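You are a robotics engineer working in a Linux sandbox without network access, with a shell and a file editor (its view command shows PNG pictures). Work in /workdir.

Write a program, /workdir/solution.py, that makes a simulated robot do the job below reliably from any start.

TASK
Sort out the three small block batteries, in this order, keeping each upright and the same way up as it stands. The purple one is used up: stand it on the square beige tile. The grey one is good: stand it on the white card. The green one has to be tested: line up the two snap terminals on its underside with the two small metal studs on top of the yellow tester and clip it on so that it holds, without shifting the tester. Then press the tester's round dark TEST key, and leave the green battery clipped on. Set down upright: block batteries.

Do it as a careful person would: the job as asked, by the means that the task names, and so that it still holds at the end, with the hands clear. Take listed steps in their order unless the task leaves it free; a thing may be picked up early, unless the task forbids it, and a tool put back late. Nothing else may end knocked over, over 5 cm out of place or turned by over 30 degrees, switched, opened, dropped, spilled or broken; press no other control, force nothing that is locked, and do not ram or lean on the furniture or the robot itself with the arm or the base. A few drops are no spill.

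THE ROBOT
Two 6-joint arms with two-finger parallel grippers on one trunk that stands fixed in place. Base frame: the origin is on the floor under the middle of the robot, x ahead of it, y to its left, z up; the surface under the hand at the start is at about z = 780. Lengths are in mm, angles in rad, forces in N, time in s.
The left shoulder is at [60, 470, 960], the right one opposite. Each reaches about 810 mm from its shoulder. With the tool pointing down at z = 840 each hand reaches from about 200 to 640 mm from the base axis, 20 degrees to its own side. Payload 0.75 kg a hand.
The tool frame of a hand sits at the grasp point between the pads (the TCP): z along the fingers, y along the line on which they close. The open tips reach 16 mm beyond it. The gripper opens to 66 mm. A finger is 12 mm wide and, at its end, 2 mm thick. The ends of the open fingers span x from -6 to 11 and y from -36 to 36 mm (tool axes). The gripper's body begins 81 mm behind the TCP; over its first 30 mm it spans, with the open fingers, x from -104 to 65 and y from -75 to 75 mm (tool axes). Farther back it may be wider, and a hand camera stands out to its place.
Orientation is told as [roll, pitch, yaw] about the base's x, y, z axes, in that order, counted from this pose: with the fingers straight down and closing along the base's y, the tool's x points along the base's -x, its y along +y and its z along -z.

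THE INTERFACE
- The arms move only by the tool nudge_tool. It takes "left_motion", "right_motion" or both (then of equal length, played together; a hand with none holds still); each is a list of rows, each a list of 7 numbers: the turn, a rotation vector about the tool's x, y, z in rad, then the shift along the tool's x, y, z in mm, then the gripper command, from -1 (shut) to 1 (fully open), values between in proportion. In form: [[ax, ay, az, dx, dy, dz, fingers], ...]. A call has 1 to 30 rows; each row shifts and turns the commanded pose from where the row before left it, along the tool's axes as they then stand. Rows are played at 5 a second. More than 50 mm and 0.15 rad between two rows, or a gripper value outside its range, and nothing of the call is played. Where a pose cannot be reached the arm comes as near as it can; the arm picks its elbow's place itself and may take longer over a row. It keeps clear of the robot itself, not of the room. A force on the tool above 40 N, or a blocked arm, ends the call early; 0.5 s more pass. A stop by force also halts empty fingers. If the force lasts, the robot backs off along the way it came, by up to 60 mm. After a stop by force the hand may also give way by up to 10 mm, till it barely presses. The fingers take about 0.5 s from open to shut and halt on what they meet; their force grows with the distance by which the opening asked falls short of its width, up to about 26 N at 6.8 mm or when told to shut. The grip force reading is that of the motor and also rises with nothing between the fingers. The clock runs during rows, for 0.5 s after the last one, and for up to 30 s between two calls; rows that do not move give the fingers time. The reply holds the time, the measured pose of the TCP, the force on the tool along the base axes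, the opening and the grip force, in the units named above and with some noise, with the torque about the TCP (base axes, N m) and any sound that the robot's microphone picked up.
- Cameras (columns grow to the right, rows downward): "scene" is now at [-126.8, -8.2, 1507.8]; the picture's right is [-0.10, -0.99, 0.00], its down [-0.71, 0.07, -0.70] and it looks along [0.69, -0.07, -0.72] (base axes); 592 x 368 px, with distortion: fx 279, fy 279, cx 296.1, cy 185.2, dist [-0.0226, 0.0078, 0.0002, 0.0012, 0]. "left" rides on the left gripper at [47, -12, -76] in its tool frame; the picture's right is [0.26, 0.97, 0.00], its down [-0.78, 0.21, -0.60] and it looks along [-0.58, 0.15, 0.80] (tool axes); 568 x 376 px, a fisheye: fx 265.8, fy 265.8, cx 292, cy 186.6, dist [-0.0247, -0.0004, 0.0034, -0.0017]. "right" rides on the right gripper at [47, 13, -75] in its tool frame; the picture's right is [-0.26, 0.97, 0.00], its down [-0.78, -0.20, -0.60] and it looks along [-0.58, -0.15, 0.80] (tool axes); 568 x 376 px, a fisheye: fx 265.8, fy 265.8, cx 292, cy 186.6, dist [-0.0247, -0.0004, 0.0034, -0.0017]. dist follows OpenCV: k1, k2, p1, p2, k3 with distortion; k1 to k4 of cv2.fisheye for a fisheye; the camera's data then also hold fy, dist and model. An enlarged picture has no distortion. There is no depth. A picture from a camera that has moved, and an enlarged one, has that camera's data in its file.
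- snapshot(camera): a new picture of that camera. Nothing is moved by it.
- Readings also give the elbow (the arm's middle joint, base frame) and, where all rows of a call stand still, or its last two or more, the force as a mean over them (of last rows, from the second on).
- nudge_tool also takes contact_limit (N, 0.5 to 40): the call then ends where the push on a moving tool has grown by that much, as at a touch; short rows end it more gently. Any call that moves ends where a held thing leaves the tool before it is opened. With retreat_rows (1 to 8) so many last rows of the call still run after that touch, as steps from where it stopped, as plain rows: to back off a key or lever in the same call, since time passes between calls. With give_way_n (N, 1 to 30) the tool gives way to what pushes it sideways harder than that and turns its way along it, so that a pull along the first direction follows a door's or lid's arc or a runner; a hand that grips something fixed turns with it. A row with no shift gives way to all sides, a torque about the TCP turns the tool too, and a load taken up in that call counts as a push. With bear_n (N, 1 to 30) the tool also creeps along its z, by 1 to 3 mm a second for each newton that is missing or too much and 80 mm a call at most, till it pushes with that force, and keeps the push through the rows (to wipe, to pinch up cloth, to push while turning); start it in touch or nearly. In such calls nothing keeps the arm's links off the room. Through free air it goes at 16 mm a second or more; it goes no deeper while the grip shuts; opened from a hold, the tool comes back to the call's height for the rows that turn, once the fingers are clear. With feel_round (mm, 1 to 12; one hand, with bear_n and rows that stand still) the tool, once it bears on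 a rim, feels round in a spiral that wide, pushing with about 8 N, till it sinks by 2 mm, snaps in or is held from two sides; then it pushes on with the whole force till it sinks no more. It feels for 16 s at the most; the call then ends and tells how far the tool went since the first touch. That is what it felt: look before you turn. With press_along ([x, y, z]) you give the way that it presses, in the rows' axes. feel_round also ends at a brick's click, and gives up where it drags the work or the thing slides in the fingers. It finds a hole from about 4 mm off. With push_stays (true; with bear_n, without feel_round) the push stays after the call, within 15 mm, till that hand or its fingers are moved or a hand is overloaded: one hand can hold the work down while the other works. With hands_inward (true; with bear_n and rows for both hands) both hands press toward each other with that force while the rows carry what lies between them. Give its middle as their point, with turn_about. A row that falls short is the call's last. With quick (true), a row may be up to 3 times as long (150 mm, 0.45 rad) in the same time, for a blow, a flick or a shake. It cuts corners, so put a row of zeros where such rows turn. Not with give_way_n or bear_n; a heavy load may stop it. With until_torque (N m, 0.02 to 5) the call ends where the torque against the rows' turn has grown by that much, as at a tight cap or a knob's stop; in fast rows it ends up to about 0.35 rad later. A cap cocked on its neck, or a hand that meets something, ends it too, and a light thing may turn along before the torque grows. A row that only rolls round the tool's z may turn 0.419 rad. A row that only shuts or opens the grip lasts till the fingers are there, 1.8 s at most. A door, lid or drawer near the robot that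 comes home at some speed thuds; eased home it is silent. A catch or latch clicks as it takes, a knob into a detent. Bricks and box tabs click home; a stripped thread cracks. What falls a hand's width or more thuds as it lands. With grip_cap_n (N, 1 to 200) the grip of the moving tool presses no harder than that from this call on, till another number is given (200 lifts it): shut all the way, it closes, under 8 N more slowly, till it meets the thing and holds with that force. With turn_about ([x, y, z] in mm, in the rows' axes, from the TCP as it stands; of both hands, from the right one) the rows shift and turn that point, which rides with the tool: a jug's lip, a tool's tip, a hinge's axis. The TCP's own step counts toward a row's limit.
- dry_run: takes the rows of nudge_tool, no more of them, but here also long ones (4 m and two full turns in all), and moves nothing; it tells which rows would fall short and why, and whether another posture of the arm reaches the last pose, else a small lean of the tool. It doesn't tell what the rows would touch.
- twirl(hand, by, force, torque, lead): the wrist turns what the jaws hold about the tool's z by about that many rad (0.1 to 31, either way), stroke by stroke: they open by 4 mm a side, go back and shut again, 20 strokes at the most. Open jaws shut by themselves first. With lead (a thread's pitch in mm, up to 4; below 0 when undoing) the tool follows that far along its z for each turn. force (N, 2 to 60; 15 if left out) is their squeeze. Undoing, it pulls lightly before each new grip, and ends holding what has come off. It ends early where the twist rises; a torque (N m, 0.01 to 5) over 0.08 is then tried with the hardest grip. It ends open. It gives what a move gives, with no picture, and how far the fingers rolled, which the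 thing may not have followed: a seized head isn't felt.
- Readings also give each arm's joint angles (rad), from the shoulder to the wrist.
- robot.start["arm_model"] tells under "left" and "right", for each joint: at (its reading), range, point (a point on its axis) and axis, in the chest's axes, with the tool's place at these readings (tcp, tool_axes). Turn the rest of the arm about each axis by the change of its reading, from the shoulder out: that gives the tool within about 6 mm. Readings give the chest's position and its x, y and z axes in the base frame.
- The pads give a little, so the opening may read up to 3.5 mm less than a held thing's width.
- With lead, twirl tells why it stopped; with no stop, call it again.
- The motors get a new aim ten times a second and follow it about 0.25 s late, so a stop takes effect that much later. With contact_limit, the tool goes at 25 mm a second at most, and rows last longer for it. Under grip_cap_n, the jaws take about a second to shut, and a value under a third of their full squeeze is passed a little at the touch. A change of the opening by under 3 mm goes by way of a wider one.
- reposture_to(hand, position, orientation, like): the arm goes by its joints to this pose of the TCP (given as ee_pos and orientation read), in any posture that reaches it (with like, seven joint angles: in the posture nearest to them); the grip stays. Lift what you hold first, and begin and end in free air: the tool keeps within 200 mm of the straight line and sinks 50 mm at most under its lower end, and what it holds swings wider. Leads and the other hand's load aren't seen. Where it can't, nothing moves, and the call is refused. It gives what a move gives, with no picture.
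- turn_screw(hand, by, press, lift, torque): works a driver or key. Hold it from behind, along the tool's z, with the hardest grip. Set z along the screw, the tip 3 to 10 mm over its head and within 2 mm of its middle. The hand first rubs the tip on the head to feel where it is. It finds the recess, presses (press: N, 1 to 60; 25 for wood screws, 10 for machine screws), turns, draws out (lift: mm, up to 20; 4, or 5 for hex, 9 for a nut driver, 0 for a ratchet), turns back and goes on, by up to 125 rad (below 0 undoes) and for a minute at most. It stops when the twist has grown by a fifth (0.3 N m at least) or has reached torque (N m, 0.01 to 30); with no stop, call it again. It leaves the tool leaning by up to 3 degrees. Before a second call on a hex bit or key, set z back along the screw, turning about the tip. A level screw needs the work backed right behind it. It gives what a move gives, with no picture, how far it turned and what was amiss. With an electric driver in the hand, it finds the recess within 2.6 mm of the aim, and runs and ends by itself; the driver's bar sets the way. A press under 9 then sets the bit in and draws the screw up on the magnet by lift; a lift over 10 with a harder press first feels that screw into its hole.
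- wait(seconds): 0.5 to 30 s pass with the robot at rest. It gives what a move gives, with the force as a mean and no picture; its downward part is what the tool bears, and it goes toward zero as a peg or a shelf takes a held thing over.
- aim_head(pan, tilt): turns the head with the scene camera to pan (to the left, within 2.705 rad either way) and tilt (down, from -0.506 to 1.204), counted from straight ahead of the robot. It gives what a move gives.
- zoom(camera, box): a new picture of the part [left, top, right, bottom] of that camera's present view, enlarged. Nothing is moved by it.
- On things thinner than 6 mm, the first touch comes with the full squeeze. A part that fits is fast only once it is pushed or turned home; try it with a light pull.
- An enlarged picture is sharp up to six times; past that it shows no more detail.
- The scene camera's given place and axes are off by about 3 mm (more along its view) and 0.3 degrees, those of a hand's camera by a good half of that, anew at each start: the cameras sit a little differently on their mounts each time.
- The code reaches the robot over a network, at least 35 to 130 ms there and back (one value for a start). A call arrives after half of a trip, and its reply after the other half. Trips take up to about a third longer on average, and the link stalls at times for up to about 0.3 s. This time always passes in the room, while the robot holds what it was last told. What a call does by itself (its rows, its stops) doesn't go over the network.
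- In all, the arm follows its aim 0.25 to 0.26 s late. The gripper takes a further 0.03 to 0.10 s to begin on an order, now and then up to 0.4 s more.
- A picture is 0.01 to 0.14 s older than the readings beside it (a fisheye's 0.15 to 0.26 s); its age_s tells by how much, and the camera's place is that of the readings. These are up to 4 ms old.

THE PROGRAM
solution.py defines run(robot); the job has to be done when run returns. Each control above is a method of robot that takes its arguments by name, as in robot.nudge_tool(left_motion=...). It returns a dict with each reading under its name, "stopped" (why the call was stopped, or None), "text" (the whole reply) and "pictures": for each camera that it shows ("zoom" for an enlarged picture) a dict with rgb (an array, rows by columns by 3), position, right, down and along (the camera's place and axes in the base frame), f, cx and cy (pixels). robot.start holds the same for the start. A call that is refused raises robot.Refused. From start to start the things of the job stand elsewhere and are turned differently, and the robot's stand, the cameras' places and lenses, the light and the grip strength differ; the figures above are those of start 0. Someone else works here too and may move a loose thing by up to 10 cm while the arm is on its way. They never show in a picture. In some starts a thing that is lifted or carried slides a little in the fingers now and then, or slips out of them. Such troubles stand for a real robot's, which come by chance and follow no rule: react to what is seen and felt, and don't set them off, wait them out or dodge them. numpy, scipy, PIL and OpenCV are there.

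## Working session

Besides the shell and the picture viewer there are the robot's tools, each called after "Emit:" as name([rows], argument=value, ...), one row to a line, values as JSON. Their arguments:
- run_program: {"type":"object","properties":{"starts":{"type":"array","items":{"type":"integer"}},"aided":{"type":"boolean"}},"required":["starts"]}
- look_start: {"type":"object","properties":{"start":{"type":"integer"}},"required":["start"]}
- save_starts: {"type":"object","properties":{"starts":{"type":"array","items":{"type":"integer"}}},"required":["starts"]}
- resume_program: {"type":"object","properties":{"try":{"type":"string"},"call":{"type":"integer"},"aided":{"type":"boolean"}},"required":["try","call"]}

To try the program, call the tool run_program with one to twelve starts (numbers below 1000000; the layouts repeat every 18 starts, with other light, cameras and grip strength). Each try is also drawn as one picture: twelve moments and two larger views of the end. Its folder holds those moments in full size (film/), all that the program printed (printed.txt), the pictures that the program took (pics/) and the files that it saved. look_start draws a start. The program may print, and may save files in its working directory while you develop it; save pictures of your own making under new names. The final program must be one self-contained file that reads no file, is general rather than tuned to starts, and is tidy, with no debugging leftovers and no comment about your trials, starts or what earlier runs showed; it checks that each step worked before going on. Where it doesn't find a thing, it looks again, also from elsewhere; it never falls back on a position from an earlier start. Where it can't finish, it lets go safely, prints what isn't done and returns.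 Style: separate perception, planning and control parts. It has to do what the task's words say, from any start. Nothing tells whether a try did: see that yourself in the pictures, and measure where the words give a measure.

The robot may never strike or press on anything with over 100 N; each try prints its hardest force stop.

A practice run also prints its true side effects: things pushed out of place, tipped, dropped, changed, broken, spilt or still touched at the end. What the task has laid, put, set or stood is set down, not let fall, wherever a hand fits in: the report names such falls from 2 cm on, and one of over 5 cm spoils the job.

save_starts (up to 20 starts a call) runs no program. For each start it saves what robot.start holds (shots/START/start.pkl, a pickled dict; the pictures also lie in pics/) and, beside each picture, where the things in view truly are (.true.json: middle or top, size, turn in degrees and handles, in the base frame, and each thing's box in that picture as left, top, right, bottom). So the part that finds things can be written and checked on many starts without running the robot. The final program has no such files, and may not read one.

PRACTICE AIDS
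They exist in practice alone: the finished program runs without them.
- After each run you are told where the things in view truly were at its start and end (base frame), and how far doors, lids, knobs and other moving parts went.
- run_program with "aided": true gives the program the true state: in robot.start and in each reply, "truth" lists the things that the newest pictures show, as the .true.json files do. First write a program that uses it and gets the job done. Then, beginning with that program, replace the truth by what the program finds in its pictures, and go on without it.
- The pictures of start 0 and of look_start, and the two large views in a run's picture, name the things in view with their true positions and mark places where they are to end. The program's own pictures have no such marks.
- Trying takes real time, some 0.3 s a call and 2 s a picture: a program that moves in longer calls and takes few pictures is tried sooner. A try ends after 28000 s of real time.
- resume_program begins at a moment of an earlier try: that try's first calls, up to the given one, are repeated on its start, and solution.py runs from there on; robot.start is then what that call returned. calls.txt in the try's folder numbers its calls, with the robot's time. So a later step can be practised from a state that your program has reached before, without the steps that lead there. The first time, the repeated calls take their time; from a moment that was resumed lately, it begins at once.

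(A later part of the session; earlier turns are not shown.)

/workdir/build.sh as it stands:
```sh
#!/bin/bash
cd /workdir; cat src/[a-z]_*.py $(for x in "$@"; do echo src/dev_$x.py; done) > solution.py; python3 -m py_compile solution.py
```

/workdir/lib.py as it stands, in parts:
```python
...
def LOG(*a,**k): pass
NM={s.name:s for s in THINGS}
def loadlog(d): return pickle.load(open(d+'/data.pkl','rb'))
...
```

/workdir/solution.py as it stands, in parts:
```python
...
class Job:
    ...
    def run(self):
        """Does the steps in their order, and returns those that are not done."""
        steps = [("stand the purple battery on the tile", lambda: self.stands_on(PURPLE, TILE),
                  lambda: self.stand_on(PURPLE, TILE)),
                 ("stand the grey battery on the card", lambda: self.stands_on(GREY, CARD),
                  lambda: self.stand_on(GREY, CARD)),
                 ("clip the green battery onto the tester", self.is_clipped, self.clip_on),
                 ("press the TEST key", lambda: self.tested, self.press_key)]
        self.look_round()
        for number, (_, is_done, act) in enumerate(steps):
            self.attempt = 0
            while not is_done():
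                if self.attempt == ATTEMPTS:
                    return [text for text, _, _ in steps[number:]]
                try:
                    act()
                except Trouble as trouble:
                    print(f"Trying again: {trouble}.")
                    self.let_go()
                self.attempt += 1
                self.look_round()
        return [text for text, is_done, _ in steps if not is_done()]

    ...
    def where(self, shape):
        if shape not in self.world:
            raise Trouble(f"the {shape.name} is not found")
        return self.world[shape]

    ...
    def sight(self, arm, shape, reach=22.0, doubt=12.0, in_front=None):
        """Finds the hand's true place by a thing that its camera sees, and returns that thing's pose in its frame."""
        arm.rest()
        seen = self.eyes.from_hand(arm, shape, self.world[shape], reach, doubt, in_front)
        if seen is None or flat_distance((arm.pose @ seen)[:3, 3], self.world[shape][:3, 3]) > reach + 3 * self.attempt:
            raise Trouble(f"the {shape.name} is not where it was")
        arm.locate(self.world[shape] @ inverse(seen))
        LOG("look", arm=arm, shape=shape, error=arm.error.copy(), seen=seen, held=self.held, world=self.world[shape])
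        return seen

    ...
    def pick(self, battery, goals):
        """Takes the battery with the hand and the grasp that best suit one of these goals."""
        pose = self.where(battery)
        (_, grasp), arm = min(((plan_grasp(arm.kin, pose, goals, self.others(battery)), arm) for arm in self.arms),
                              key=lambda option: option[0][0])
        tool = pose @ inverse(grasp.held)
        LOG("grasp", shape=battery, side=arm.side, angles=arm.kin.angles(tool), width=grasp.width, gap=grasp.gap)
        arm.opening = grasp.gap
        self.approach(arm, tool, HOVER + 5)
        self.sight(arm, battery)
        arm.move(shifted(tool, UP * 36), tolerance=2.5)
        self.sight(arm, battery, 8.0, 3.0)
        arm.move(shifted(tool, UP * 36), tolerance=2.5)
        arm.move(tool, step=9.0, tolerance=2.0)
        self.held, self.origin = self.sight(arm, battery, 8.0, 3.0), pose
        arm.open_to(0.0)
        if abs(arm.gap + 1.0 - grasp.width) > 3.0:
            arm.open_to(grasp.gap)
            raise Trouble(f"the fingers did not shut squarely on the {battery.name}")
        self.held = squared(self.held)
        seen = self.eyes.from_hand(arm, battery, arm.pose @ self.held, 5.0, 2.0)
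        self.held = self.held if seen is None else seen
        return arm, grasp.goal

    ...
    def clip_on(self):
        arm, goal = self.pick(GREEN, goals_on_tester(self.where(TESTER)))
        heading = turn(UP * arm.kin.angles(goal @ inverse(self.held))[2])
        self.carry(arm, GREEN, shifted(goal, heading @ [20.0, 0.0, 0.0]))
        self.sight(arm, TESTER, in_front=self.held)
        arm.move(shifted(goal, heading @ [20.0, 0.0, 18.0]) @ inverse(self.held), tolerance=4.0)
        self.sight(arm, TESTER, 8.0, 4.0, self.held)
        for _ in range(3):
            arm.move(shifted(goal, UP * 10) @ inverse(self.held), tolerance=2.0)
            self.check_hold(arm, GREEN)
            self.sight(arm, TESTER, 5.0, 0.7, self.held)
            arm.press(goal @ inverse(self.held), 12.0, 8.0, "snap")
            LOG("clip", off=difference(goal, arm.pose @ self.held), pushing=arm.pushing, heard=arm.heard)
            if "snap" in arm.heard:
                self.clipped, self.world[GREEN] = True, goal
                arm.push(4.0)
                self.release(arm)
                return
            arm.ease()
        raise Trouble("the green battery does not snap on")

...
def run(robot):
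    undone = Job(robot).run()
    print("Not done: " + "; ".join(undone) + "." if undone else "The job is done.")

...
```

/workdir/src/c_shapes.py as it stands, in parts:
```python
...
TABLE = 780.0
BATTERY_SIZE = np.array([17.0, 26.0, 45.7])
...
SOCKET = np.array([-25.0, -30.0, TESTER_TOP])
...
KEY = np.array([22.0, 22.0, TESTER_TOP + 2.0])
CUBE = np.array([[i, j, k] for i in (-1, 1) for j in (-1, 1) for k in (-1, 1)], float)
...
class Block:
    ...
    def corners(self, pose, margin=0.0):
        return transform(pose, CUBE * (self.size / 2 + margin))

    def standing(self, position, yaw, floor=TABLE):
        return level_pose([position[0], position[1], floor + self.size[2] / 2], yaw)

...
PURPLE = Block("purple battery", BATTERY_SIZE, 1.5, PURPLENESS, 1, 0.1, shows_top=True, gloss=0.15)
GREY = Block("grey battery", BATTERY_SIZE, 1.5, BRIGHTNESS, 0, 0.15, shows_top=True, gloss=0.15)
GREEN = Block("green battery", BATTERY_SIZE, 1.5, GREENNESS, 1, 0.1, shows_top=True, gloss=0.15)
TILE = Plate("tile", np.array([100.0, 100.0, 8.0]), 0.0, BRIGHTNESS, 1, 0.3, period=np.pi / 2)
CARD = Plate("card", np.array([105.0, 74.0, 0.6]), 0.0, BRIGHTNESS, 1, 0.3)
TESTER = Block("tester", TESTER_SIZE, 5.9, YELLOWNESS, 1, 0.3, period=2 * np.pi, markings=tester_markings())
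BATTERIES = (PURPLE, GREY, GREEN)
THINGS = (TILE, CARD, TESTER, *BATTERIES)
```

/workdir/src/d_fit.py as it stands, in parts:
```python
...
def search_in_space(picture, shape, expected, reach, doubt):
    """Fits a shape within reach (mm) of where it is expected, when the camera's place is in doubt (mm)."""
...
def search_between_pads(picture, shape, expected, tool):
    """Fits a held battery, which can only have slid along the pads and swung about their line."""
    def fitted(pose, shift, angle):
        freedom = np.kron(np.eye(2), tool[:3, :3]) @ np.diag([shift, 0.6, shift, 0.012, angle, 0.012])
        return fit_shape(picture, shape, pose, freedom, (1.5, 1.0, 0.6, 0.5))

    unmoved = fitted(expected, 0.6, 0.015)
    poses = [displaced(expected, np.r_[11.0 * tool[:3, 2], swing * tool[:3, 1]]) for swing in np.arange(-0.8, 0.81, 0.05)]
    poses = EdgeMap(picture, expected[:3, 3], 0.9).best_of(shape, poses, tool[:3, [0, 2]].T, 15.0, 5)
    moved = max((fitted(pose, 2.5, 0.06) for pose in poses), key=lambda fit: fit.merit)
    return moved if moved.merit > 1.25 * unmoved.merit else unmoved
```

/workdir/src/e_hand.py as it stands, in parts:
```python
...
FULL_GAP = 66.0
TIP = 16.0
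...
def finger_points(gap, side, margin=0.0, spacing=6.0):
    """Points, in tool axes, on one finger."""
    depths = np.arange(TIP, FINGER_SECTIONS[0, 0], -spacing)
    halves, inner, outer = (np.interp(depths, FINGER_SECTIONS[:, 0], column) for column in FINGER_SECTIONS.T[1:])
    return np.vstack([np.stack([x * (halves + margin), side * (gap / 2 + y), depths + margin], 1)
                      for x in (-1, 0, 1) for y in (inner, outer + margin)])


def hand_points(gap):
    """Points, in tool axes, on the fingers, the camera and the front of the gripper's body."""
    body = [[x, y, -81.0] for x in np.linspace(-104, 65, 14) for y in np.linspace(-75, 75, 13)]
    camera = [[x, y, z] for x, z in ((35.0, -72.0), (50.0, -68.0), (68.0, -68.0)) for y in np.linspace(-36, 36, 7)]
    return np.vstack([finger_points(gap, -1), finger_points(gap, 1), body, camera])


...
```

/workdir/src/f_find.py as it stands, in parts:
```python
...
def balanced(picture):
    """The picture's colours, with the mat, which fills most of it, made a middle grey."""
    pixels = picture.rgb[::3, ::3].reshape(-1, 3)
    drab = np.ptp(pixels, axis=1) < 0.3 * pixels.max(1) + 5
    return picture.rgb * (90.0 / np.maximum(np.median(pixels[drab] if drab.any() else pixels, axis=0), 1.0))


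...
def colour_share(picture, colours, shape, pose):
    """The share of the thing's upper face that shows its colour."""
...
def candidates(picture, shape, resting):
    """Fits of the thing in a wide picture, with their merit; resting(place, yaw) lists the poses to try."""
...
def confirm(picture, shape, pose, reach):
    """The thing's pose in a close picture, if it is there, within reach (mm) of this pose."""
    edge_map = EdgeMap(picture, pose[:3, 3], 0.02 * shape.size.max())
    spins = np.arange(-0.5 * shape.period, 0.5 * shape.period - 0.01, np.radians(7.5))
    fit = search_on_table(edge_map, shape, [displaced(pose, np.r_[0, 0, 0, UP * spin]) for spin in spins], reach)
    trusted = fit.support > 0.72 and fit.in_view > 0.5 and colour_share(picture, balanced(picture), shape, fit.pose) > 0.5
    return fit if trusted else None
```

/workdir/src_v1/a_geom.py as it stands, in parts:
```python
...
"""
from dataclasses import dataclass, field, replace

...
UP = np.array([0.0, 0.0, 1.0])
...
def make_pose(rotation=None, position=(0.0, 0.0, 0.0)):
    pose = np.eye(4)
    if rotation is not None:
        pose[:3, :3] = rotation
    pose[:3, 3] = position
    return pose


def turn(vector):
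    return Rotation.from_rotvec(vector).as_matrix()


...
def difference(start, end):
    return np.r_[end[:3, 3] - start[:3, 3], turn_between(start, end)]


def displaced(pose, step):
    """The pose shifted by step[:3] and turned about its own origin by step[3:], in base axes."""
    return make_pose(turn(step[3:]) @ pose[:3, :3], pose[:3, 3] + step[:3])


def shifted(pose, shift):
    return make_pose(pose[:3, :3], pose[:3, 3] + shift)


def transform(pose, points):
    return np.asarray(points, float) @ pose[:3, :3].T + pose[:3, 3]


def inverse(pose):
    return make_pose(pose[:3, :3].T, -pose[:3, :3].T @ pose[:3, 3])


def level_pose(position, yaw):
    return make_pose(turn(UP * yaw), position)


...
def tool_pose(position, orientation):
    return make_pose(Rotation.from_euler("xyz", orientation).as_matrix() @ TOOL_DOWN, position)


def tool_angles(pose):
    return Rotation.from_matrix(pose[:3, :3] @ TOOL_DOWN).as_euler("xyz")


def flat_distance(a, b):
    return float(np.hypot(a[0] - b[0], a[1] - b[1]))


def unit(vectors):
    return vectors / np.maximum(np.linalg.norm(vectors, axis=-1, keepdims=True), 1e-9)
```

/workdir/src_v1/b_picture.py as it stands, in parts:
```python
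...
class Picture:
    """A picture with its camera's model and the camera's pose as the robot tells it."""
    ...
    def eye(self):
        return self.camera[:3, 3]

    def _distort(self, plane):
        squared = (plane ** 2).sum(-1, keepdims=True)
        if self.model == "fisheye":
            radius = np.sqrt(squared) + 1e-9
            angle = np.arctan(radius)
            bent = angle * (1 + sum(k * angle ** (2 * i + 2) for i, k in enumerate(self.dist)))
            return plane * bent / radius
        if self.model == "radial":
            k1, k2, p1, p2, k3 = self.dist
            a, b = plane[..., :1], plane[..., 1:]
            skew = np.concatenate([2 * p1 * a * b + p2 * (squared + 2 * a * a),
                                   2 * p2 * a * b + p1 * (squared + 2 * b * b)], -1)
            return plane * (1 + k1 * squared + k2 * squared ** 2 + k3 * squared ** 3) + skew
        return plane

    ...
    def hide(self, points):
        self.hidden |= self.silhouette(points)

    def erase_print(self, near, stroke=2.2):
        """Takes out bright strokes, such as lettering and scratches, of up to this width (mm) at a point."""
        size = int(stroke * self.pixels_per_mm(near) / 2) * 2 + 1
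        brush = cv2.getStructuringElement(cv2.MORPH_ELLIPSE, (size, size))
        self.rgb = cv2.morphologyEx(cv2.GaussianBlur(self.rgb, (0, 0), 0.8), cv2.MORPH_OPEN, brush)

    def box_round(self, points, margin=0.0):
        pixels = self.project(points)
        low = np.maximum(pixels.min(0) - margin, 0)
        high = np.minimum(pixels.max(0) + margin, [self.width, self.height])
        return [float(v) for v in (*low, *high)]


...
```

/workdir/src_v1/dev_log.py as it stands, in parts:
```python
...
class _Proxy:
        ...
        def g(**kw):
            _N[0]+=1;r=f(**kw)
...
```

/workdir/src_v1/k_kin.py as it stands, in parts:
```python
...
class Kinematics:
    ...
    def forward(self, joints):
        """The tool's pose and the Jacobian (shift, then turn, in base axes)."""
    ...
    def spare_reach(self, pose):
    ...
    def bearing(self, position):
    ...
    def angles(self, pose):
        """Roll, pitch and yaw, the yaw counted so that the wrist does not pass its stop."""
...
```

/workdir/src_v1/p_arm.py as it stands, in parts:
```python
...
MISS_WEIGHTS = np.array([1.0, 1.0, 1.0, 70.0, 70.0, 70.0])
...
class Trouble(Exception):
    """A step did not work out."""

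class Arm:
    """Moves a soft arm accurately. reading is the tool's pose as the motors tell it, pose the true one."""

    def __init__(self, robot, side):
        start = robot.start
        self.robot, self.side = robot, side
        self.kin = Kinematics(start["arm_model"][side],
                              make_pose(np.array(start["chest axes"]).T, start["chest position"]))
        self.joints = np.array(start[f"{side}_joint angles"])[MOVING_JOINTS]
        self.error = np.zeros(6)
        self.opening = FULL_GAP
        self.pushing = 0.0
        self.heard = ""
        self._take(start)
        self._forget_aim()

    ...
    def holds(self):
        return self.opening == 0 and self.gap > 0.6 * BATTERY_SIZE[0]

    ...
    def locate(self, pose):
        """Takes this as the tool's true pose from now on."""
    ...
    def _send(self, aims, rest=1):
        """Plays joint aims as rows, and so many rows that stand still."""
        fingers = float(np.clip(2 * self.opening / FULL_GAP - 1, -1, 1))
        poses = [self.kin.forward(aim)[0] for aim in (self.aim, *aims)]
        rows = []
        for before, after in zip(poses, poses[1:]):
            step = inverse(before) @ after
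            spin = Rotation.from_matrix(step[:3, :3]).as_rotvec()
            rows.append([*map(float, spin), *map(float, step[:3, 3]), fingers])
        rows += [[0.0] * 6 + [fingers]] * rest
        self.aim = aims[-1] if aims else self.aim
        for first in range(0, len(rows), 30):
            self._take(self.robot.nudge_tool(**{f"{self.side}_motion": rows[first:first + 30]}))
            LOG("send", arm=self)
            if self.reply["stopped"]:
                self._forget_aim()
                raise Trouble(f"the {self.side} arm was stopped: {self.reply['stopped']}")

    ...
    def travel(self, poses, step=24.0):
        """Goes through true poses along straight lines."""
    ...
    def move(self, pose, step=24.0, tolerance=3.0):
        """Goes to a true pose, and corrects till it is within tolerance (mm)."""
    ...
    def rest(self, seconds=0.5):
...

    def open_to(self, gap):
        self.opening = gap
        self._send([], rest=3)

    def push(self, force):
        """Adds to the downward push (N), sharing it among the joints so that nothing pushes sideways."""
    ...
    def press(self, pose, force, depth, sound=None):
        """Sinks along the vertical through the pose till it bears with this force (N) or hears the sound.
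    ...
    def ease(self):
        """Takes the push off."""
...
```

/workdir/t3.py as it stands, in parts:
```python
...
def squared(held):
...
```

```bash
cd /workdir && cat > src/g_eyes.py <<'E'

# ======================================================================================
# Perception: looking through the robot's cameras
# ======================================================================================


def covers(shape, pose, point, margin=0.0):
    """Whether the point lies over the thing's upper face, by at least the margin."""
    return bool((np.abs(transform(inverse(pose), point)[:2]) < shape.size[:2] / 2 - margin).all())


def on_its_base(pose, eye, world):
    """A battery's pose, found as if on the table, brought along the line of sight onto what it stands on."""
    for base in (TESTER, TILE, CARD):
        if base in world:
            sight = eye - pose[:3, 3]
            raised = shifted(pose, sight * base.size[2] / sight[2])
            if covers(base, world[base], raised[:3, 3]):
                return raised
    return pose


def hide_batteries_before(picture, shape, pose, world):
    for other in BATTERIES:
        if other is not shape and other in world:
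            ahead = flat_distance(picture.eye, pose[:3, 3]) - flat_distance(picture.eye, world[other][:3, 3])
            if shape not in BATTERIES or ahead > 0:
                picture.hide(other.corners(world[other], 1.0))


class Eyes:
    """Takes pictures and turns them into poses. The scene camera's frame counts as the true one."""

    PAN, TILT = -0.12, 0.92
    BENCH = [np.array([415.0, y, TABLE + 23]) + CUBE * [185, 170, 23] for y in (230.0, -70.0, -370.0)]

    def __init__(self, robot):
        self.robot = robot
        self.scene = None
        self.mounts = {}            # a picture of each hand's camera, posed in the tool's frame

    def face_table(self, pan=0.0):
        self.robot.aim_head(pan=self.PAN + pan, tilt=self.TILT)
        self.scene = Picture(self.robot.snapshot(camera="scene")["pictures"]["scene"])

    def _enlarged(self, points, arm=None):
        """An enlarged picture round these points, from the scene camera or else the arm's."""
        if arm is None:
            return Picture(self.robot.zoom(camera="scene", box=self.scene.box_round(points))["pictures"]["zoom"])
        if arm.side not in self.mounts:
            self.mounts[arm.side] = Picture(self.robot.snapshot(camera=arm.side)["pictures"][arm.side])
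            self.mounts[arm.side].carry(inverse(arm.reading))
        mount = self.mounts[arm.side]
        box = mount.box_round(transform(inverse(arm.pose), points))
        picture = Picture(self.robot.zoom(camera=arm.side, box=box)["pictures"]["zoom"])
        picture.carry(arm.pose @ inverse(arm.reading))
        for side in (-1, 1):
            if not arm.holds or side * mount.eye[1] > 0:
                picture.hide(transform(arm.pose, finger_points(arm.gap, side, margin=0.5 if arm.holds else 1.5)))
        return picture

    def _close_up(self, shape, pose, reach, world, arm=None):
        """The thing's pose, if it is within reach (mm) of this one."""
        room = [shape.size.max() / 2 + reach + 8] * 2 + [shape.size[2] / 2]
        picture = self._enlarged(pose[:3, 3] + CUBE * room, arm)
        hide_batteries_before(picture, shape, pose, world)
        fit = confirm(picture, shape, pose, reach)
        LOG("close_up", picture=picture, shape=shape, fit=fit, expected=pose)
        return fit and fit.pose

    def search(self, shapes, regions, world, arm=None):
        """The world with those of these things added that are found in the regions."""
        world, pictures = dict(world), [self._enlarged(region, arm) for region in regions if shapes]
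        for shape in shapes:
            tried = [entry for picture in pictures
                     for entry in candidates(picture, shape, lambda place, yaw: [shape.standing(place, yaw)])]
            for _, fit in sorted(tried, key=lambda entry: -entry[0])[:3]:
                guess = on_its_base(fit.pose, pictures[0].eye, world) if shape in BATTERIES else fit.pose
                pose = self._close_up(shape, guess, 15.0, world, arm)
                if pose is not None:
                    world[shape] = pose
                    break
        return world

    def survey(self, known):
        """The poses of the things in the scene camera's view; each is first looked for where it was."""
        poses = {shape: self._close_up(shape, pose, 6.0, known) for shape, pose in known.items()}
        world = {shape: pose for shape, pose in poses.items() if pose is not None}
        return self.search([shape for shape in THINGS if shape not in world], self.BENCH, world)

    def from_hand(self, arm, shape, pose, reach, doubt, in_front=()):
        """The thing's pose in the tool's frame, if the hand's camera sees it about where it should be.

        in_front: the poses of batteries that may hide some of it.
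        """
        picture = self._enlarged(shape.corners(pose, max(0.7 * reach, 6.0) if shape in BATTERIES else 0.0), arm)
        if shape in BATTERIES:
            picture.erase_print(pose[:3, 3])
        else:
            for side in (-1, 1):
                picture.hide(transform(arm.pose, finger_points(arm.gap, side, margin=1.5)))
        for battery in in_front:
            picture.hide(GREEN.corners(battery, 1.5))
        fit = search_in_space(picture, shape, pose, reach, doubt)
        LOG("from_hand", picture=picture, shape=shape, fit=fit, expected=pose, reading=arm.pose)
        return inverse(arm.pose) @ fit.pose if fit.support > 0.62 and fit.in_view > 0.15 else None

    def in_hand(self, arm, shape, held):
        """The pose of a held battery in the tool's frame, if it can be made out."""
        expected = arm.pose @ held
        picture = self._enlarged(shape.corners(expected, 10.0), arm)
        picture.erase_print(expected[:3, 3])
        fit = search_between_pads(picture, shape, expected, arm.pose)
        LOG("in_hand", picture=picture, shape=shape, fit=fit, expected=expected, reading=arm.pose)
        return inverse(arm.pose) @ fit.pose if fit.support > 0.5 else None
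E
python3 - <<'E'
s=open('/workdir/src/b_picture.py').read()
s=s.replace('''    def _distort(self''','''    def carry(self, motion):
        self.camera = motion @ self.camera

    def _distort(self''')
open('/workdir/src/b_picture.py','w').write(s)
s=open('/workdir/src/f_find.py').read()
s=s.replace('''    trusted = fit.support > 0.72 and fit.in_view > 0.5 and colour_share(picture, balanced(picture), shape, fit.pose) > 0.5
''','''    trusted = (fit.support > (0.62 if shape in (PURPLE, GREEN) else 0.74) and fit.in_view > 0.45
               and colour_share(picture, balanced(picture), shape, fit.pose) > 0.5)
''')
open('/workdir/src/f_find.py','w').write(s)
s=open('/workdir/src/d_fit.py').read()
s=s.replace("np.r_[11.0 * tool[:3, 2], swing","np.r_[14.0 * tool[:3, 2], swing").replace("tool[:3, [0, 2]].T, 15.0, 5)","tool[:3, [0, 2]].T, 18.0, 5)")
open('/workdir/src/d_fit.py','w').write(s)
s=open('/workdir/src/p_arm.py').read()
a=s.index('        poses = [self.kin.forward(aim)[0]');b=s.index('        rows += [[0.0] * 6')
s=s[:a]+'''        poses = [self.kin.forward(aim)[0] for aim in (self.aim, *aims)]
        rows = [[*row, fingers] for before, after in zip(poses, poses[1:]) for row in rows_between(before, after)]
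'''+s[b:]
s=s.replace('''class Arm:''','''def rows_between(start, end):
    """The turns and shifts, in the tool's axes, that lead from one pose to another in steps the robot takes."""
    way = difference(start, end)
    count = int(1 + max(np.linalg.norm(way[:3]) / 48.0, np.linalg.norm(way[3:]) / 0.145))
    poses = [displaced(start, way * k / count) for k in range(count + 1)]
    steps = [inverse(before) @ after for before, after in zip(poses, poses[1:])]
    return [np.r_[Rotation.from_matrix(step[:3, :3]).as_rotvec(), step[:3, 3]].tolist() for step in steps]


class Arm:''')
open('/workdir/src/p_arm.py','w').write(s)
E
cat > src/l_plan.py <<'E'

# ======================================================================================
# Planning: grasps and room for the hand
# ======================================================================================

GRASP_HEIGHTS = {5.0: 0.0, 9.0: 3.0, 14.0: 7.0}         # of the TCP over a battery's middle, and what it costs
LEANS = np.radians([0, 10, 18, 26, 34])
HOVER = 58.0
CARRY_ROOM = 22.0
IMPOSSIBLE = 1e3


@dataclass
class Grasp:
    battery: Block
    held: np.ndarray            # its pose in the tool's frame
    width: float
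    gap: float                  # the opening with which the fingers go round it
    origin: np.ndarray          # its pose when taken
    goal: np.ndarray            # its pose when set down

    @property
    def is_slight(self):
        """Whether only the very tips of the fingers are on the battery."""
        return distance_to(self.battery, self.held, [[0.0, 0.0, TIP - 12.0]]) > 0


def distance_to(shape, pose, points):
    outside = np.abs(transform(inverse(pose), points)) - shape.size / 2
    return float((np.linalg.norm(np.maximum(outside, 0), axis=1) + np.minimum(outside.max(1), 0)).min())


def clearance(points, others):
    return min((distance_to(shape, pose, points) for shape, pose in others.items()), default=np.inf)


def battery_points():
    grid = np.stack(np.meshgrid(*[np.linspace(-0.5, 0.5, 3)] * 3), -1).reshape(-1, 3)
    return grid * BATTERY_SIZE


def posture_cost(kin, tool):
    """How ill a tool pose suits the arm, there and with the hand raised."""
    spare = min(kin.spare_reach(tool), kin.spare_reach(shifted(tool, UP * HOVER)))
    twist = abs(kin.angles(tool)[2] - kin.bearing(tool[:3, 3]))
    return IMPOSSIBLE * (spare < 10 or twist > 2.6) + 0.004 * max(55 - spare, 0) ** 2 + twist ** 2


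def room_cost(tool, gap, others):
    """How cramped the hand is. The fingers may come nearer to what is under them than to what is beside them."""
    points = transform(tool, hand_points(gap))
    room = min(clearance(points + UP * 4.0, others), points[:, 2].min() + 4.0 - TABLE)
    return IMPOSSIBLE * (room < 1) + 0.08 * max(16 - room, 0) ** 2


def plan_setting(kin, tool, held, gap, goals, others):
    """The cost and the best of these goal poses for a battery that the tool holds."""
    options = []
    for goal in goals:
        place = goal @ inverse(held)
        twist = abs(kin.angles(place)[2] - kin.angles(tool)[2])
        options.append((posture_cost(kin, place) + room_cost(place, gap, others) + 0.3 * twist, goal))
    return min(options, key=lambda option: option[0])


def plan_grasp(kin, battery, pose, goals, others):
    """The cost and the best way to take a standing battery to one of these goal poses."""
    picks = []
    for quarter, lean, height in product(range(4), LEANS, GRASP_HEIGHTS):
        width = BATTERY_SIZE[1 - quarter % 2]
        tool = pose @ tool_pose(UP * height, [0.0, -lean, quarter * np.pi / 2])
        cramped, gap = min((room_cost(tool, width + spare, others) + 0.25 * (24 - spare), width + spare)
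                           for spare in (24.0, 18.0, 13.0))
        cost = posture_cost(kin, tool) + cramped + 4 * lean + GRASP_HEIGHTS[height] + (width > BATTERY_SIZE[0])
        picks.append((cost, tool, width, gap))
    best = np.inf, None
    for cost, tool, width, gap in sorted(picks, key=lambda pick: pick[0]):
        if cost < best[0]:
            held = inverse(tool) @ pose
            more, goal = plan_setting(kin, tool, held, width + 14, goals, others)
            best = min(best, (cost + more, Grasp(battery, held, width, gap, pose, goal)), key=lambda option: option[0])
    return best


def standing_poses(position, floor):
    return [GREEN.standing(position, yaw, floor) for yaw in np.radians(np.arange(0, 360, 20))]


def goals_on(plate, pose):
    return standing_poses(pose[:3, 3], pose[2, 3] + plate.size[2] / 2)


def goals_on_tester(pose):
    return [pose @ level_pose(SOCKET + UP * BATTERY_SIZE[2] / 2, yaw) for yaw in (0.0, np.pi)]


def goals_aside(position, origin, others):
    """Poses on the table at the nearest free places on or beside the way back from a position to the origin."""
    back = origin[:3, 3] - position
    across = np.cross(UP, unit(back * [1, 1, 0] + [0, 1e-3, 0]))
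    places = [position + share * back + aside * across for share in np.linspace(0, 1, 7) for aside in (0, -45, 45)]

    def badness(place):
        room = clearance([[place[0], place[1], TABLE]], others)
        beyond = max(place[0] - max(position[0], origin[0, 3]), 0)
        return flat_distance(place, position) + 20 * max(42 - room, 0) + 20 * beyond

    return [pose for place in sorted(places, key=badness)[:2] for pose in standing_poses(place, TABLE)]


def plan_press(kin, key, others):
    """The cost and the tool's pose with which the shut fingers best touch the key."""
    options = []
    for twist, lean in product(np.radians(np.arange(-90, 91, 22.5)), LEANS):
        tool = tool_pose(key, [0.0, -lean, kin.bearing(key) + twist])
        tool = tool @ make_pose(None, [-min(20 * lean, 4.0), 0.0, -TIP])
        options.append((posture_cost(kin, tool) + room_cost(tool, 0.0, others) + 4 * lean, tool))
    return min(options, key=lambda option: option[0])


def least_lift(points, others):
    """How far these points have to be raised to be well clear of the table and the other things."""
    lift = TABLE + CARRY_ROOM - points[:, 2].min()
    while clearance(points + UP * lift, others) < CARRY_ROOM:
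        lift += 2.0
    return lift


def plan_carry(kin, tool, held, goal, others):
    """Tool poses that lift a held battery and carry it to over its goal, low over whatever lies between."""
    body = np.vstack([transform(held, battery_points()), hand_points(BATTERY_SIZE[1])])
    last = goal @ inverse(held)
    across = np.cross(UP, unit(last[:3, 3] - tool[:3, 3]) * [1, 1, 0])
    line = [tool] + kin.line(tool, last, 12.0)
    bow = np.sin(np.linspace(0, np.pi, len(line)))
    apart = np.abs(np.arange(len(line))[:, None] - np.arange(len(line)))
    options = []
    for detour in (0.0, -35.0, 35.0, -70.0, 70.0):
        way = [shifted(pose, across * detour * share + UP * (tool[2, 3] - pose[2, 3])) for pose, share in zip(line, bow)]
        lifts = np.array([least_lift(transform(pose, body), others) for pose in way])
        lifts = (lifts - 10.0 * np.maximum(apart - 1, 0)).max(1)
        way = [shifted(pose, UP * lift) for pose, lift in zip(way, lifts)]
        lack = max(0.0, 10 - min(kin.spare_reach(pose) for pose in way))
        options.append((lifts.max() + 0.5 * lifts.mean() + 0.15 * abs(detour) + 3 * lack, way))
    return min(options, key=lambda option: option[0])[1]
E
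sed -i 's/^from dataclasses import dataclass, field, replace/from dataclasses import dataclass, field, replace\nfrom itertools import product/' src/a_geom.py
cat > src/t_job.py <<'E'

# ======================================================================================
# The job
# ======================================================================================

ATTEMPTS = 6
TRAVEL_HEIGHT = 925.0
STRETCH = 6                     # poses of a carry between two looks at the hold


@dataclass
class Step:
    text: str
    needs: tuple
    is_done: Callable
    act: Callable


class Job:
    def __init__(self, robot):
        self.refused = robot.Refused
        self.eyes = Eyes(robot)
        self.arms = [Arm(robot, "left"), Arm(robot, "right")]
        self.world = {}             # the poses of the things that have been found
        self.grasp = None
        self.failures = 0           # of the step at hand
        self.clipped = False
        self.tested = False

    def run(self):
        """Does the steps in their order, and returns those that are not done."""
        steps = [Step("stand the purple battery on the tile", (PURPLE, TILE),
                      lambda: self.stands_on(PURPLE, TILE), lambda: self.stand_on(PURPLE, TILE)),
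                 Step("stand the grey battery on the card", (GREY, CARD),
                      lambda: self.stands_on(GREY, CARD), lambda: self.stand_on(GREY, CARD)),
                 Step("clip the green battery onto the tester", (GREEN, TESTER), self.is_clipped, self.clip_on),
                 Step("press the TEST key", (TESTER,), lambda: self.tested, self.press_key)]
        tries = [0] * len(steps)
        while True:
            self.guarded(self.look_round)
            undone = [step for step in steps if not step.is_done()]
            if not undone or tries[steps.index(undone[0])] == ATTEMPTS:
                return [step.text for step in undone]
            step = undone[0]
            self.failures = tries[steps.index(step)]
            tries[steps.index(step)] += 1
            if not self.guarded(self.attempt, step):
                for arm in self.arms:
                    self.let_go(arm)

    def guarded(self, action, *arguments):
        """Runs the action, and tells whether it went through."""
        try:
            action(*arguments)
        except (Trouble, self.refused) as trouble:
            print(f"Trouble: {trouble}.")
            return False
        return True

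    def attempt(self, step):
        for shape in step.needs:
            if shape not in self.world:
                self.look_for(shape)
        if not step.is_done():
            step.act()

    # ---- Looking ----

    def look_round(self):
        for arm in self.arms:
            self.park(arm)
        self.eyes.face_table()
        self.world = self.eyes.survey(self.world)
        LOG("world", world={s.name: p for s, p in self.world.items()})

    def look_for(self, shape):
        """Looks for a missing thing with the head turned, and then from above with the hands' cameras."""
        for pan in (0.35, -0.35):
            self.eyes.face_table(pan)
            self.world = self.eyes.search([shape], Eyes.BENCH, self.world)
            if shape in self.world:
                return
        for arm, rows in zip(self.arms, ((300.0, 80.0), (-100.0, -340.0))):
            for y, x in product(rows, (300.0, 440.0)):
                arm.opening = FULL_GAP
                arm.travel([tool_pose([x, y, 1030.0], [0.0, 0.0, 0.0])])
                arm.rest()
                self.world = self.eyes.search([shape], [[x + 50, y, TABLE] + CUBE * [130, 170, 0]], self.world, arm)
                if shape in self.world:
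                    break
            self.park(arm)
            if shape in self.world:
                return
        raise Trouble(f"the {shape.name} is not found")

    def others(self, shape):
        return {other: pose for other, pose in self.world.items() if other is not shape}

    def sight(self, arm, shape, reach=22.0, doubt=12.0):
        """Finds the hand's true place by a thing that its camera sees, and returns that thing's pose in its frame."""
        arm.rest()
        pose, reach = self.world[shape], reach * (1 + 0.25 * self.failures)
        in_front = [arm.pose @ self.grasp.held] if arm.holds else []
        in_front += [self.world[GREEN]] if shape is TESTER and self.clipped and GREEN in self.world else []
        seen = self.eyes.from_hand(arm, shape, pose, reach, doubt, in_front)
        if seen is None or flat_distance((arm.pose @ seen)[:3, 3], pose[:3, 3]) > reach:
            raise Trouble(f"the {shape.name} is not where it was")
        arm.locate(pose @ inverse(seen))
        LOG("look", arm=arm, shape=shape, error=arm.error.copy(), seen=seen, held=self.grasp.held if arm.holds else None)
        return seen

    def check_hold(self, arm):
        """Looks at the held battery, and tells whether it has slid."""
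        grasp, before = self.grasp, self.grasp.held
        arm.rest()
        if not arm.holds:
            raise Trouble(f"the {grasp.battery.name} has slipped out")
        seen = self.eyes.in_hand(arm, grasp.battery, before)
        LOG("held", held=seen, before=before, shape=grasp.battery)
        grasp.held = before if seen is None else seen
        return np.linalg.norm(difference(before, grasp.held) * MISS_WEIGHTS) > 3.0

    def stands_on(self, battery, plate):
        return (battery in self.world and plate in self.world
                and covers(plate, self.world[plate], self.world[battery][:3, 3], 16.0))

    def is_clipped(self):
        """Whether the green battery has snapped on and has not been seen elsewhere since."""
        if self.clipped and GREEN in self.world and TESTER in self.world:
            self.clipped = flat_distance(self.world[GREEN][:3, 3], transform(self.world[TESTER], SOCKET)) < 15.0
        return self.clipped

    # ---- Moving ----

    def rise(self, arm):
        if arm.pose[2, 3] < TRAVEL_HEIGHT - 15:
            arm.travel([shifted(arm.pose, UP * (TRAVEL_HEIGHT - arm.pose[2, 3]))], step=14.0)

    def park(self, arm):
        place = tool_pose([330.0, np.sign(arm.kin.shoulder[1]) * 600.0, 1000.0], [0.0, 0.0, 0.0])
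        if flat_distance(arm.pose[:3, 3], place[:3, 3]) > 40:
            self.rise(arm)
            arm.travel([place])

    def approach(self, arm, tool):
        """Comes down from above to hover over a tool pose."""
        arm.travel([shifted(tool, UP * max(TRAVEL_HEIGHT - tool[2, 3], HOVER + 20)), shifted(tool, UP * HOVER)])

    def pick(self, battery, goals):
        """Takes the battery with the hand and the grasp that best suit one of these goals."""
        pose = self.world[battery]
        (cost, grasp), arm = min(((plan_grasp(arm.kin, battery, pose, goals, self.others(battery)), arm)
                                  for arm in self.arms), key=lambda option: option[0][0])
        if cost > IMPOSSIBLE:
            raise Trouble(f"no hand can take the {battery.name} to its place")
        tool = pose @ inverse(grasp.held)
        over = make_pose(tool[:3, :3], [*tool[:2, 3], battery.corners(pose)[:, 2].max() + TIP + 10.0])
        LOG("grasp", shape=battery, side=arm.side, angles=arm.kin.angles(tool), width=grasp.width, gap=grasp.gap, cost=cost, z=tool[2, 3] - pose[2, 3])
        self.grasp, arm.opening = grasp, grasp.gap
        self.approach(arm, shifted(tool, UP * 5))
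        self.sight(arm, battery)
        arm.move(over, tolerance=2.5)
        self.sight(arm, battery, 8.0, 3.0)
        arm.move(over, tolerance=2.5)
        arm.move(tool, step=9.0, tolerance=2.0)
        grasp.held = squared(self.sight(arm, battery, 8.0, 3.0))
        arm.open_to(0.0)
        if abs(arm.gap + 1.0 - grasp.width) > 3.0:
            arm.open_to(grasp.gap)
            raise Trouble(f"the fingers did not shut squarely on the {battery.name}")
        seen = self.eyes.from_hand(arm, battery, arm.pose @ grasp.held, 5.0, 2.0)
        grasp.held = grasp.held if seen is None else seen
        return arm

    def carry(self, arm, goals, stand_off=0.0, careful=True):
        """Carries the battery to over the best of these goals, or so far (mm) beyond it as the hand points.

        It looks at the hold on the way, and plans anew when the battery has slid.
        """
        grasp, others, way = self.grasp, self.others(self.grasp.battery), None
        for _ in range(30):
            if way is None:
                cost, grasp.goal = plan_setting(arm.kin, arm.pose, grasp.held, grasp.width + 14, goals, others)
                far = flat_distance(arm.pose[:3, 3], grasp.goal[:3, 3]) > 70
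                if careful and (cost > 1.5 * IMPOSSIBLE or grasp.is_slight and far):
                    raise Trouble(f"the {grasp.battery.name} has slid too far in the fingers")
                way = plan_carry(arm.kin, arm.pose, grasp.held, self.beyond(arm, stand_off), others)
                arm.move(way.pop(0), step=8.0, tolerance=5.0)
            else:
                arm.travel(way[:STRETCH], step=15.0)
                del way[:STRETCH]
            if self.check_hold(arm):
                way = None
            elif not way:
                return
        raise Trouble(f"the {grasp.battery.name} does not hold still in the fingers")

    def beyond(self, arm, distance):
        """The held battery's goal, shifted away from the hand's camera, which then has it in view."""
        heading = arm.kin.angles(self.grasp.goal @ inverse(self.grasp.held))[2]
        return shifted(self.grasp.goal, turn(UP * heading) @ [distance, 0.0, 0.0])

    def hold_over(self, arm, pose, height, tolerance):
        """Brings the held battery to this height over a pose, making up for any slide."""
        for _ in range(3):
            arm.move(shifted(pose, UP * height) @ inverse(self.grasp.held), tolerance=tolerance)
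            if not self.check_hold(arm):
                return

    def set_down(self, arm):
        grasp = self.grasp
        self.hold_over(arm, grasp.goal, 10.0, 4.0)
        if not arm.press(grasp.goal @ inverse(grasp.held), 4.0, 14.0):
            raise Trouble(f"the {grasp.battery.name} meets nothing to stand on")
        self.release(arm)

    def release(self, arm):
        self.world[self.grasp.battery] = self.grasp.goal
        arm.ease()
        arm.open_to(self.grasp.gap)
        self.rise(arm)

    def let_go(self, arm):
        """Stands a battery that is still held at a free place nearby."""
        for _ in range(3):
            if arm.holds:
                self.guarded(self.put_aside, arm)
        if arm.holds:
            self.guarded(arm.press, shifted(arm.pose, UP * (TABLE - arm.pose[2, 3])), 4.0, 0.0)
            self.guarded(self.release, arm)
        arm.error[:] = 0.0

    def put_aside(self, arm):
        grasp = self.grasp
        self.world = {**self.world, **self.eyes.survey(self.others(grasp.battery))}
        position = (arm.pose @ grasp.held)[:3, 3]
        self.carry(arm, goals_aside(position, grasp.origin, self.others(grasp.battery)), careful=False)
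        self.set_down(arm)

    # ---- The steps ----

    def stand_on(self, battery, plate):
        goals = goals_on(plate, self.world[plate])
        arm = self.pick(battery, goals)
        self.carry(arm, goals)
        self.sight(arm, plate)
        self.set_down(arm)

    def clip_on(self):
        goals = goals_on_tester(self.world[TESTER])
        arm = self.pick(GREEN, goals)
        self.carry(arm, goals, stand_off=20.0)
        grasp = self.grasp
        self.sight(arm, TESTER)
        arm.move(shifted(self.beyond(arm, 20.0), UP * 18) @ inverse(grasp.held), tolerance=4.0)
        self.sight(arm, TESTER, 8.0, 4.0)
        for _ in range(3):
            self.hold_over(arm, grasp.goal, 10.0, 2.0)
            self.sight(arm, TESTER, 5.0, 0.7)
            arm.press(grasp.goal @ inverse(grasp.held), 12.0, 8.0, "snap")
            LOG("clip", off=difference(grasp.goal, arm.pose @ grasp.held), pushing=arm.pushing, heard=arm.heard)
            if "snap" in arm.heard:
                self.clipped, self.tested = True, False
                arm.push(4.0)
                self.release(arm)
                return
            arm.ease()
        raise Trouble("the green battery does not snap on")

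    def press_key(self):
        key = transform(self.world[TESTER], KEY)
        others = {**self.others(TESTER), GREEN: goals_on_tester(self.world[TESTER])[0]}
        (_, tool), arm = min(((plan_press(arm.kin, key, others), arm) for arm in self.arms),
                             key=lambda option: option[0][0] + (not option[1].error.any()))
        arm.opening = 0.0
        self.approach(arm, tool)
        self.sight(arm, TESTER)
        arm.move(shifted(tool, UP * 12), step=12.0, tolerance=2.0)
        self.sight(arm, TESTER, 8.0, 2.0)
        arm.press(tool, 6.0, 12.0)
        self.tested = "click" in arm.heard
        LOG("key", off=difference(tool, arm.pose), heard=arm.heard)
        arm.ease()
        self.rise(arm)


def run(robot):
    undone = Job(robot).run()
    print("Not done: " + "; ".join(undone) + "." if undone else "The job is done.")
E
sed -i 's/^from itertools import product/from itertools import product\nfrom typing import Callable/' src/a_geom.py
cat > t8.py <<'E'
from lib import *
import time
for d in sorted(glob.glob('runs/013*'))+sorted(glob.glob('runs/011*'))+sorted(glob.glob('runs/012_start[189]*')):
    D=loadlog(d);W={NM[k]:v for k,v in [e for e in D['log'] if e['tag']=='world'][0]['world'].items()}
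    if len(W)<6: continue
    K={s:Kinematics(D['model'][s],make_pose(None,[0,0,960])) for s in('left','right')};out=d[-7:];t=time.time()
    for b,goals in((PURPLE,goals_on(TILE,W[TILE])),(GREY,goals_on(CARD,W[CARD])),(GREEN,goals_on_tester(W[TESTER]))):
        O={s:p for s,p in W.items() if s is not b}
        (c,g),s=min(((plan_grasp(K[s],b,W[b],goals,O),s) for s in K),key=lambda o:o[0][0]);tool=W[b]@inverse(g.held)
        way=plan_carry(K[s],tool,g.held,g.goal,O)
        out+=' | %s c%.0f h%.0f l%.0f w%.0f g%.0f top%.0f n%d'%(s[0],c,tool[2,3]-W[b][2,3],np.degrees(tool_angles(tool)[1]),g.width,g.gap,max(w[2,3] for w in way)-tool[2,3],len(way));W[b]=g.goal
    print(out,'%.1fs'%(time.time()-t))
E
python3 t8.py; ./build.sh log
```

```text
start11 | l c1 h5 l0 w17 g41 top30 n10 | r c3 h5 l0 w17 g41 top24 n16 | r c2 h5 l0 w26 g50 top48 n13 2.2s
start12 | l c0 h5 l0 w17 g41 top30 n12 | r c1 h5 l0 w17 g41 top24 n11 | r c4 h5 l-18 w26 g50 top48 n16 2.1s
start13 | l c1 h5 l-10 w17 g41 top30 n16 | r c1 h5 l0 w26 g50 top24 n14 | r c2 h5 l0 w26 g50 top48 n17 2.2s
start16 | l c0 h5 l0 w17 g41 top30 n18 | r c0 h5 l0 w17 g41 top24 n15 | r c3 h5 l0 w17 g41 top48 n7 2.0s
start17 | l c1 h5 l0 w26 g50 top30 n11 | r c1 h5 l0 w17 g41 top24 n8 | r c4 h5 l-26 w17 g41 top48 n14 2.1s
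start18 | l c0 h5 l0 w17 g41 top30 n15 | r c1 h5 l0 w17 g41 top24 n11 | r c3 h5 l-18 w26 g50 top48 n12 2.0s
start19 | l c1 h5 l0 w26 g50 top30 n12 | r c1 h5 l0 w26 g50 top24 n11 | r c3 h5 l-26 w17 g41 top48 n13 1.7s
start20 | l c1 h5 l0 w26 g50 top30 n17 | r c0 h5 l0 w17 g41 top24 n11 | r c1 h5 l0 w17 g41 top48 n19 2.1s
_start7 | l c1 h5 l0 w26 g50 top30 n17 | r c6 h5 l0 w26 g50 top58 n25 | r c2 h5 l-10 w17 g41 top48 n17 2.2s
_start1 | l c1 h5 l0 w26 g50 top30 n12 | r c1 h5 l0 w26 g50 top24 n11 | r c3 h5 l-26 w17 g41 top48 n13 2.2s
_start2 | l c1 h5 l0 w26 g50 top30 n17 | r c0 h5 l0 w17 g41 top24 n11 | r c2 h5 l0 w17 g41 top48 n19 2.1s
_start3 | l c0 h5 l0 w17 g41 top30 n13 | r c1 h5 l0 w26 g50 top24 n9 | r c1 h5 l0 w17 g41 top48 n19 1.9s
_start4 | l c3 h5 l-18 w26 g50 top30 n19 | r c0 h5 l0 w17 g41 top24 n15 | r c2 h5 l-10 w17 g41 top48 n14 2.1s
_start5 | l c2 h5 l-10 w26 g50 top30 n13 | r c1 h5 l0 w26 g50 top24 n17 | r c3 h5 l-18 w26 g50 top48 n9 2.1s
_start6 | l c0 h5 l0 w17 g41 top30 n16 | r c1 h5 l0 w26 g50 top24 n15 | r c2 h5 l0 w26 g50 top48 n10 2.0s
start10 | l c1 h5 l0 w17 g41 top30 n18 | r c0 h5 l0 w17 g41 top24 n9 | r c2 h5 l0 w26 g50 top48 n13 1.9s
_start8 | l c2 h5 l-18 w17 g41 top30 n19 | r c1 h5 l0 w26 g50 top24 n9 | r c2 h5 l0 w17 g41 top48 n12 2.0s
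_start9 | l c2 h5 l-18 w17 g41 top30 n15 | r c0 h5 l0 w17 g41 top24 n14 | r c1 h5 l0 w17 g41 top48 n16 1.4s
```

```bash
cd /workdir && python3 - <<'E'
s=open('src/p_arm.py').read()
s=s.replace("        self.opening = FULL_GAP\n","        self.opening = FULL_GAP\n        self.gripping = False\n")
s=s.replace("return self.opening == 0 and self.gap","return self.gripping and self.gap")
s=s.replace('''    def open_to(self, gap):
        self.opening = gap
        self._send([], rest=3)
''','''    def open_to(self, gap):
        self.opening, self.gripping = gap, gap == 0
        self._send([], rest=3)
''')
open('src/p_arm.py','w').write(s)
s=open('src/t_job.py').read()
s=s.replace("        arm.error[:] = 0.0\n","        arm.gripping, arm.error = False, np.zeros(6)\n")
open('src/t_job.py','w').write(s)
E
./build.sh log
```

```text
(no output)
```

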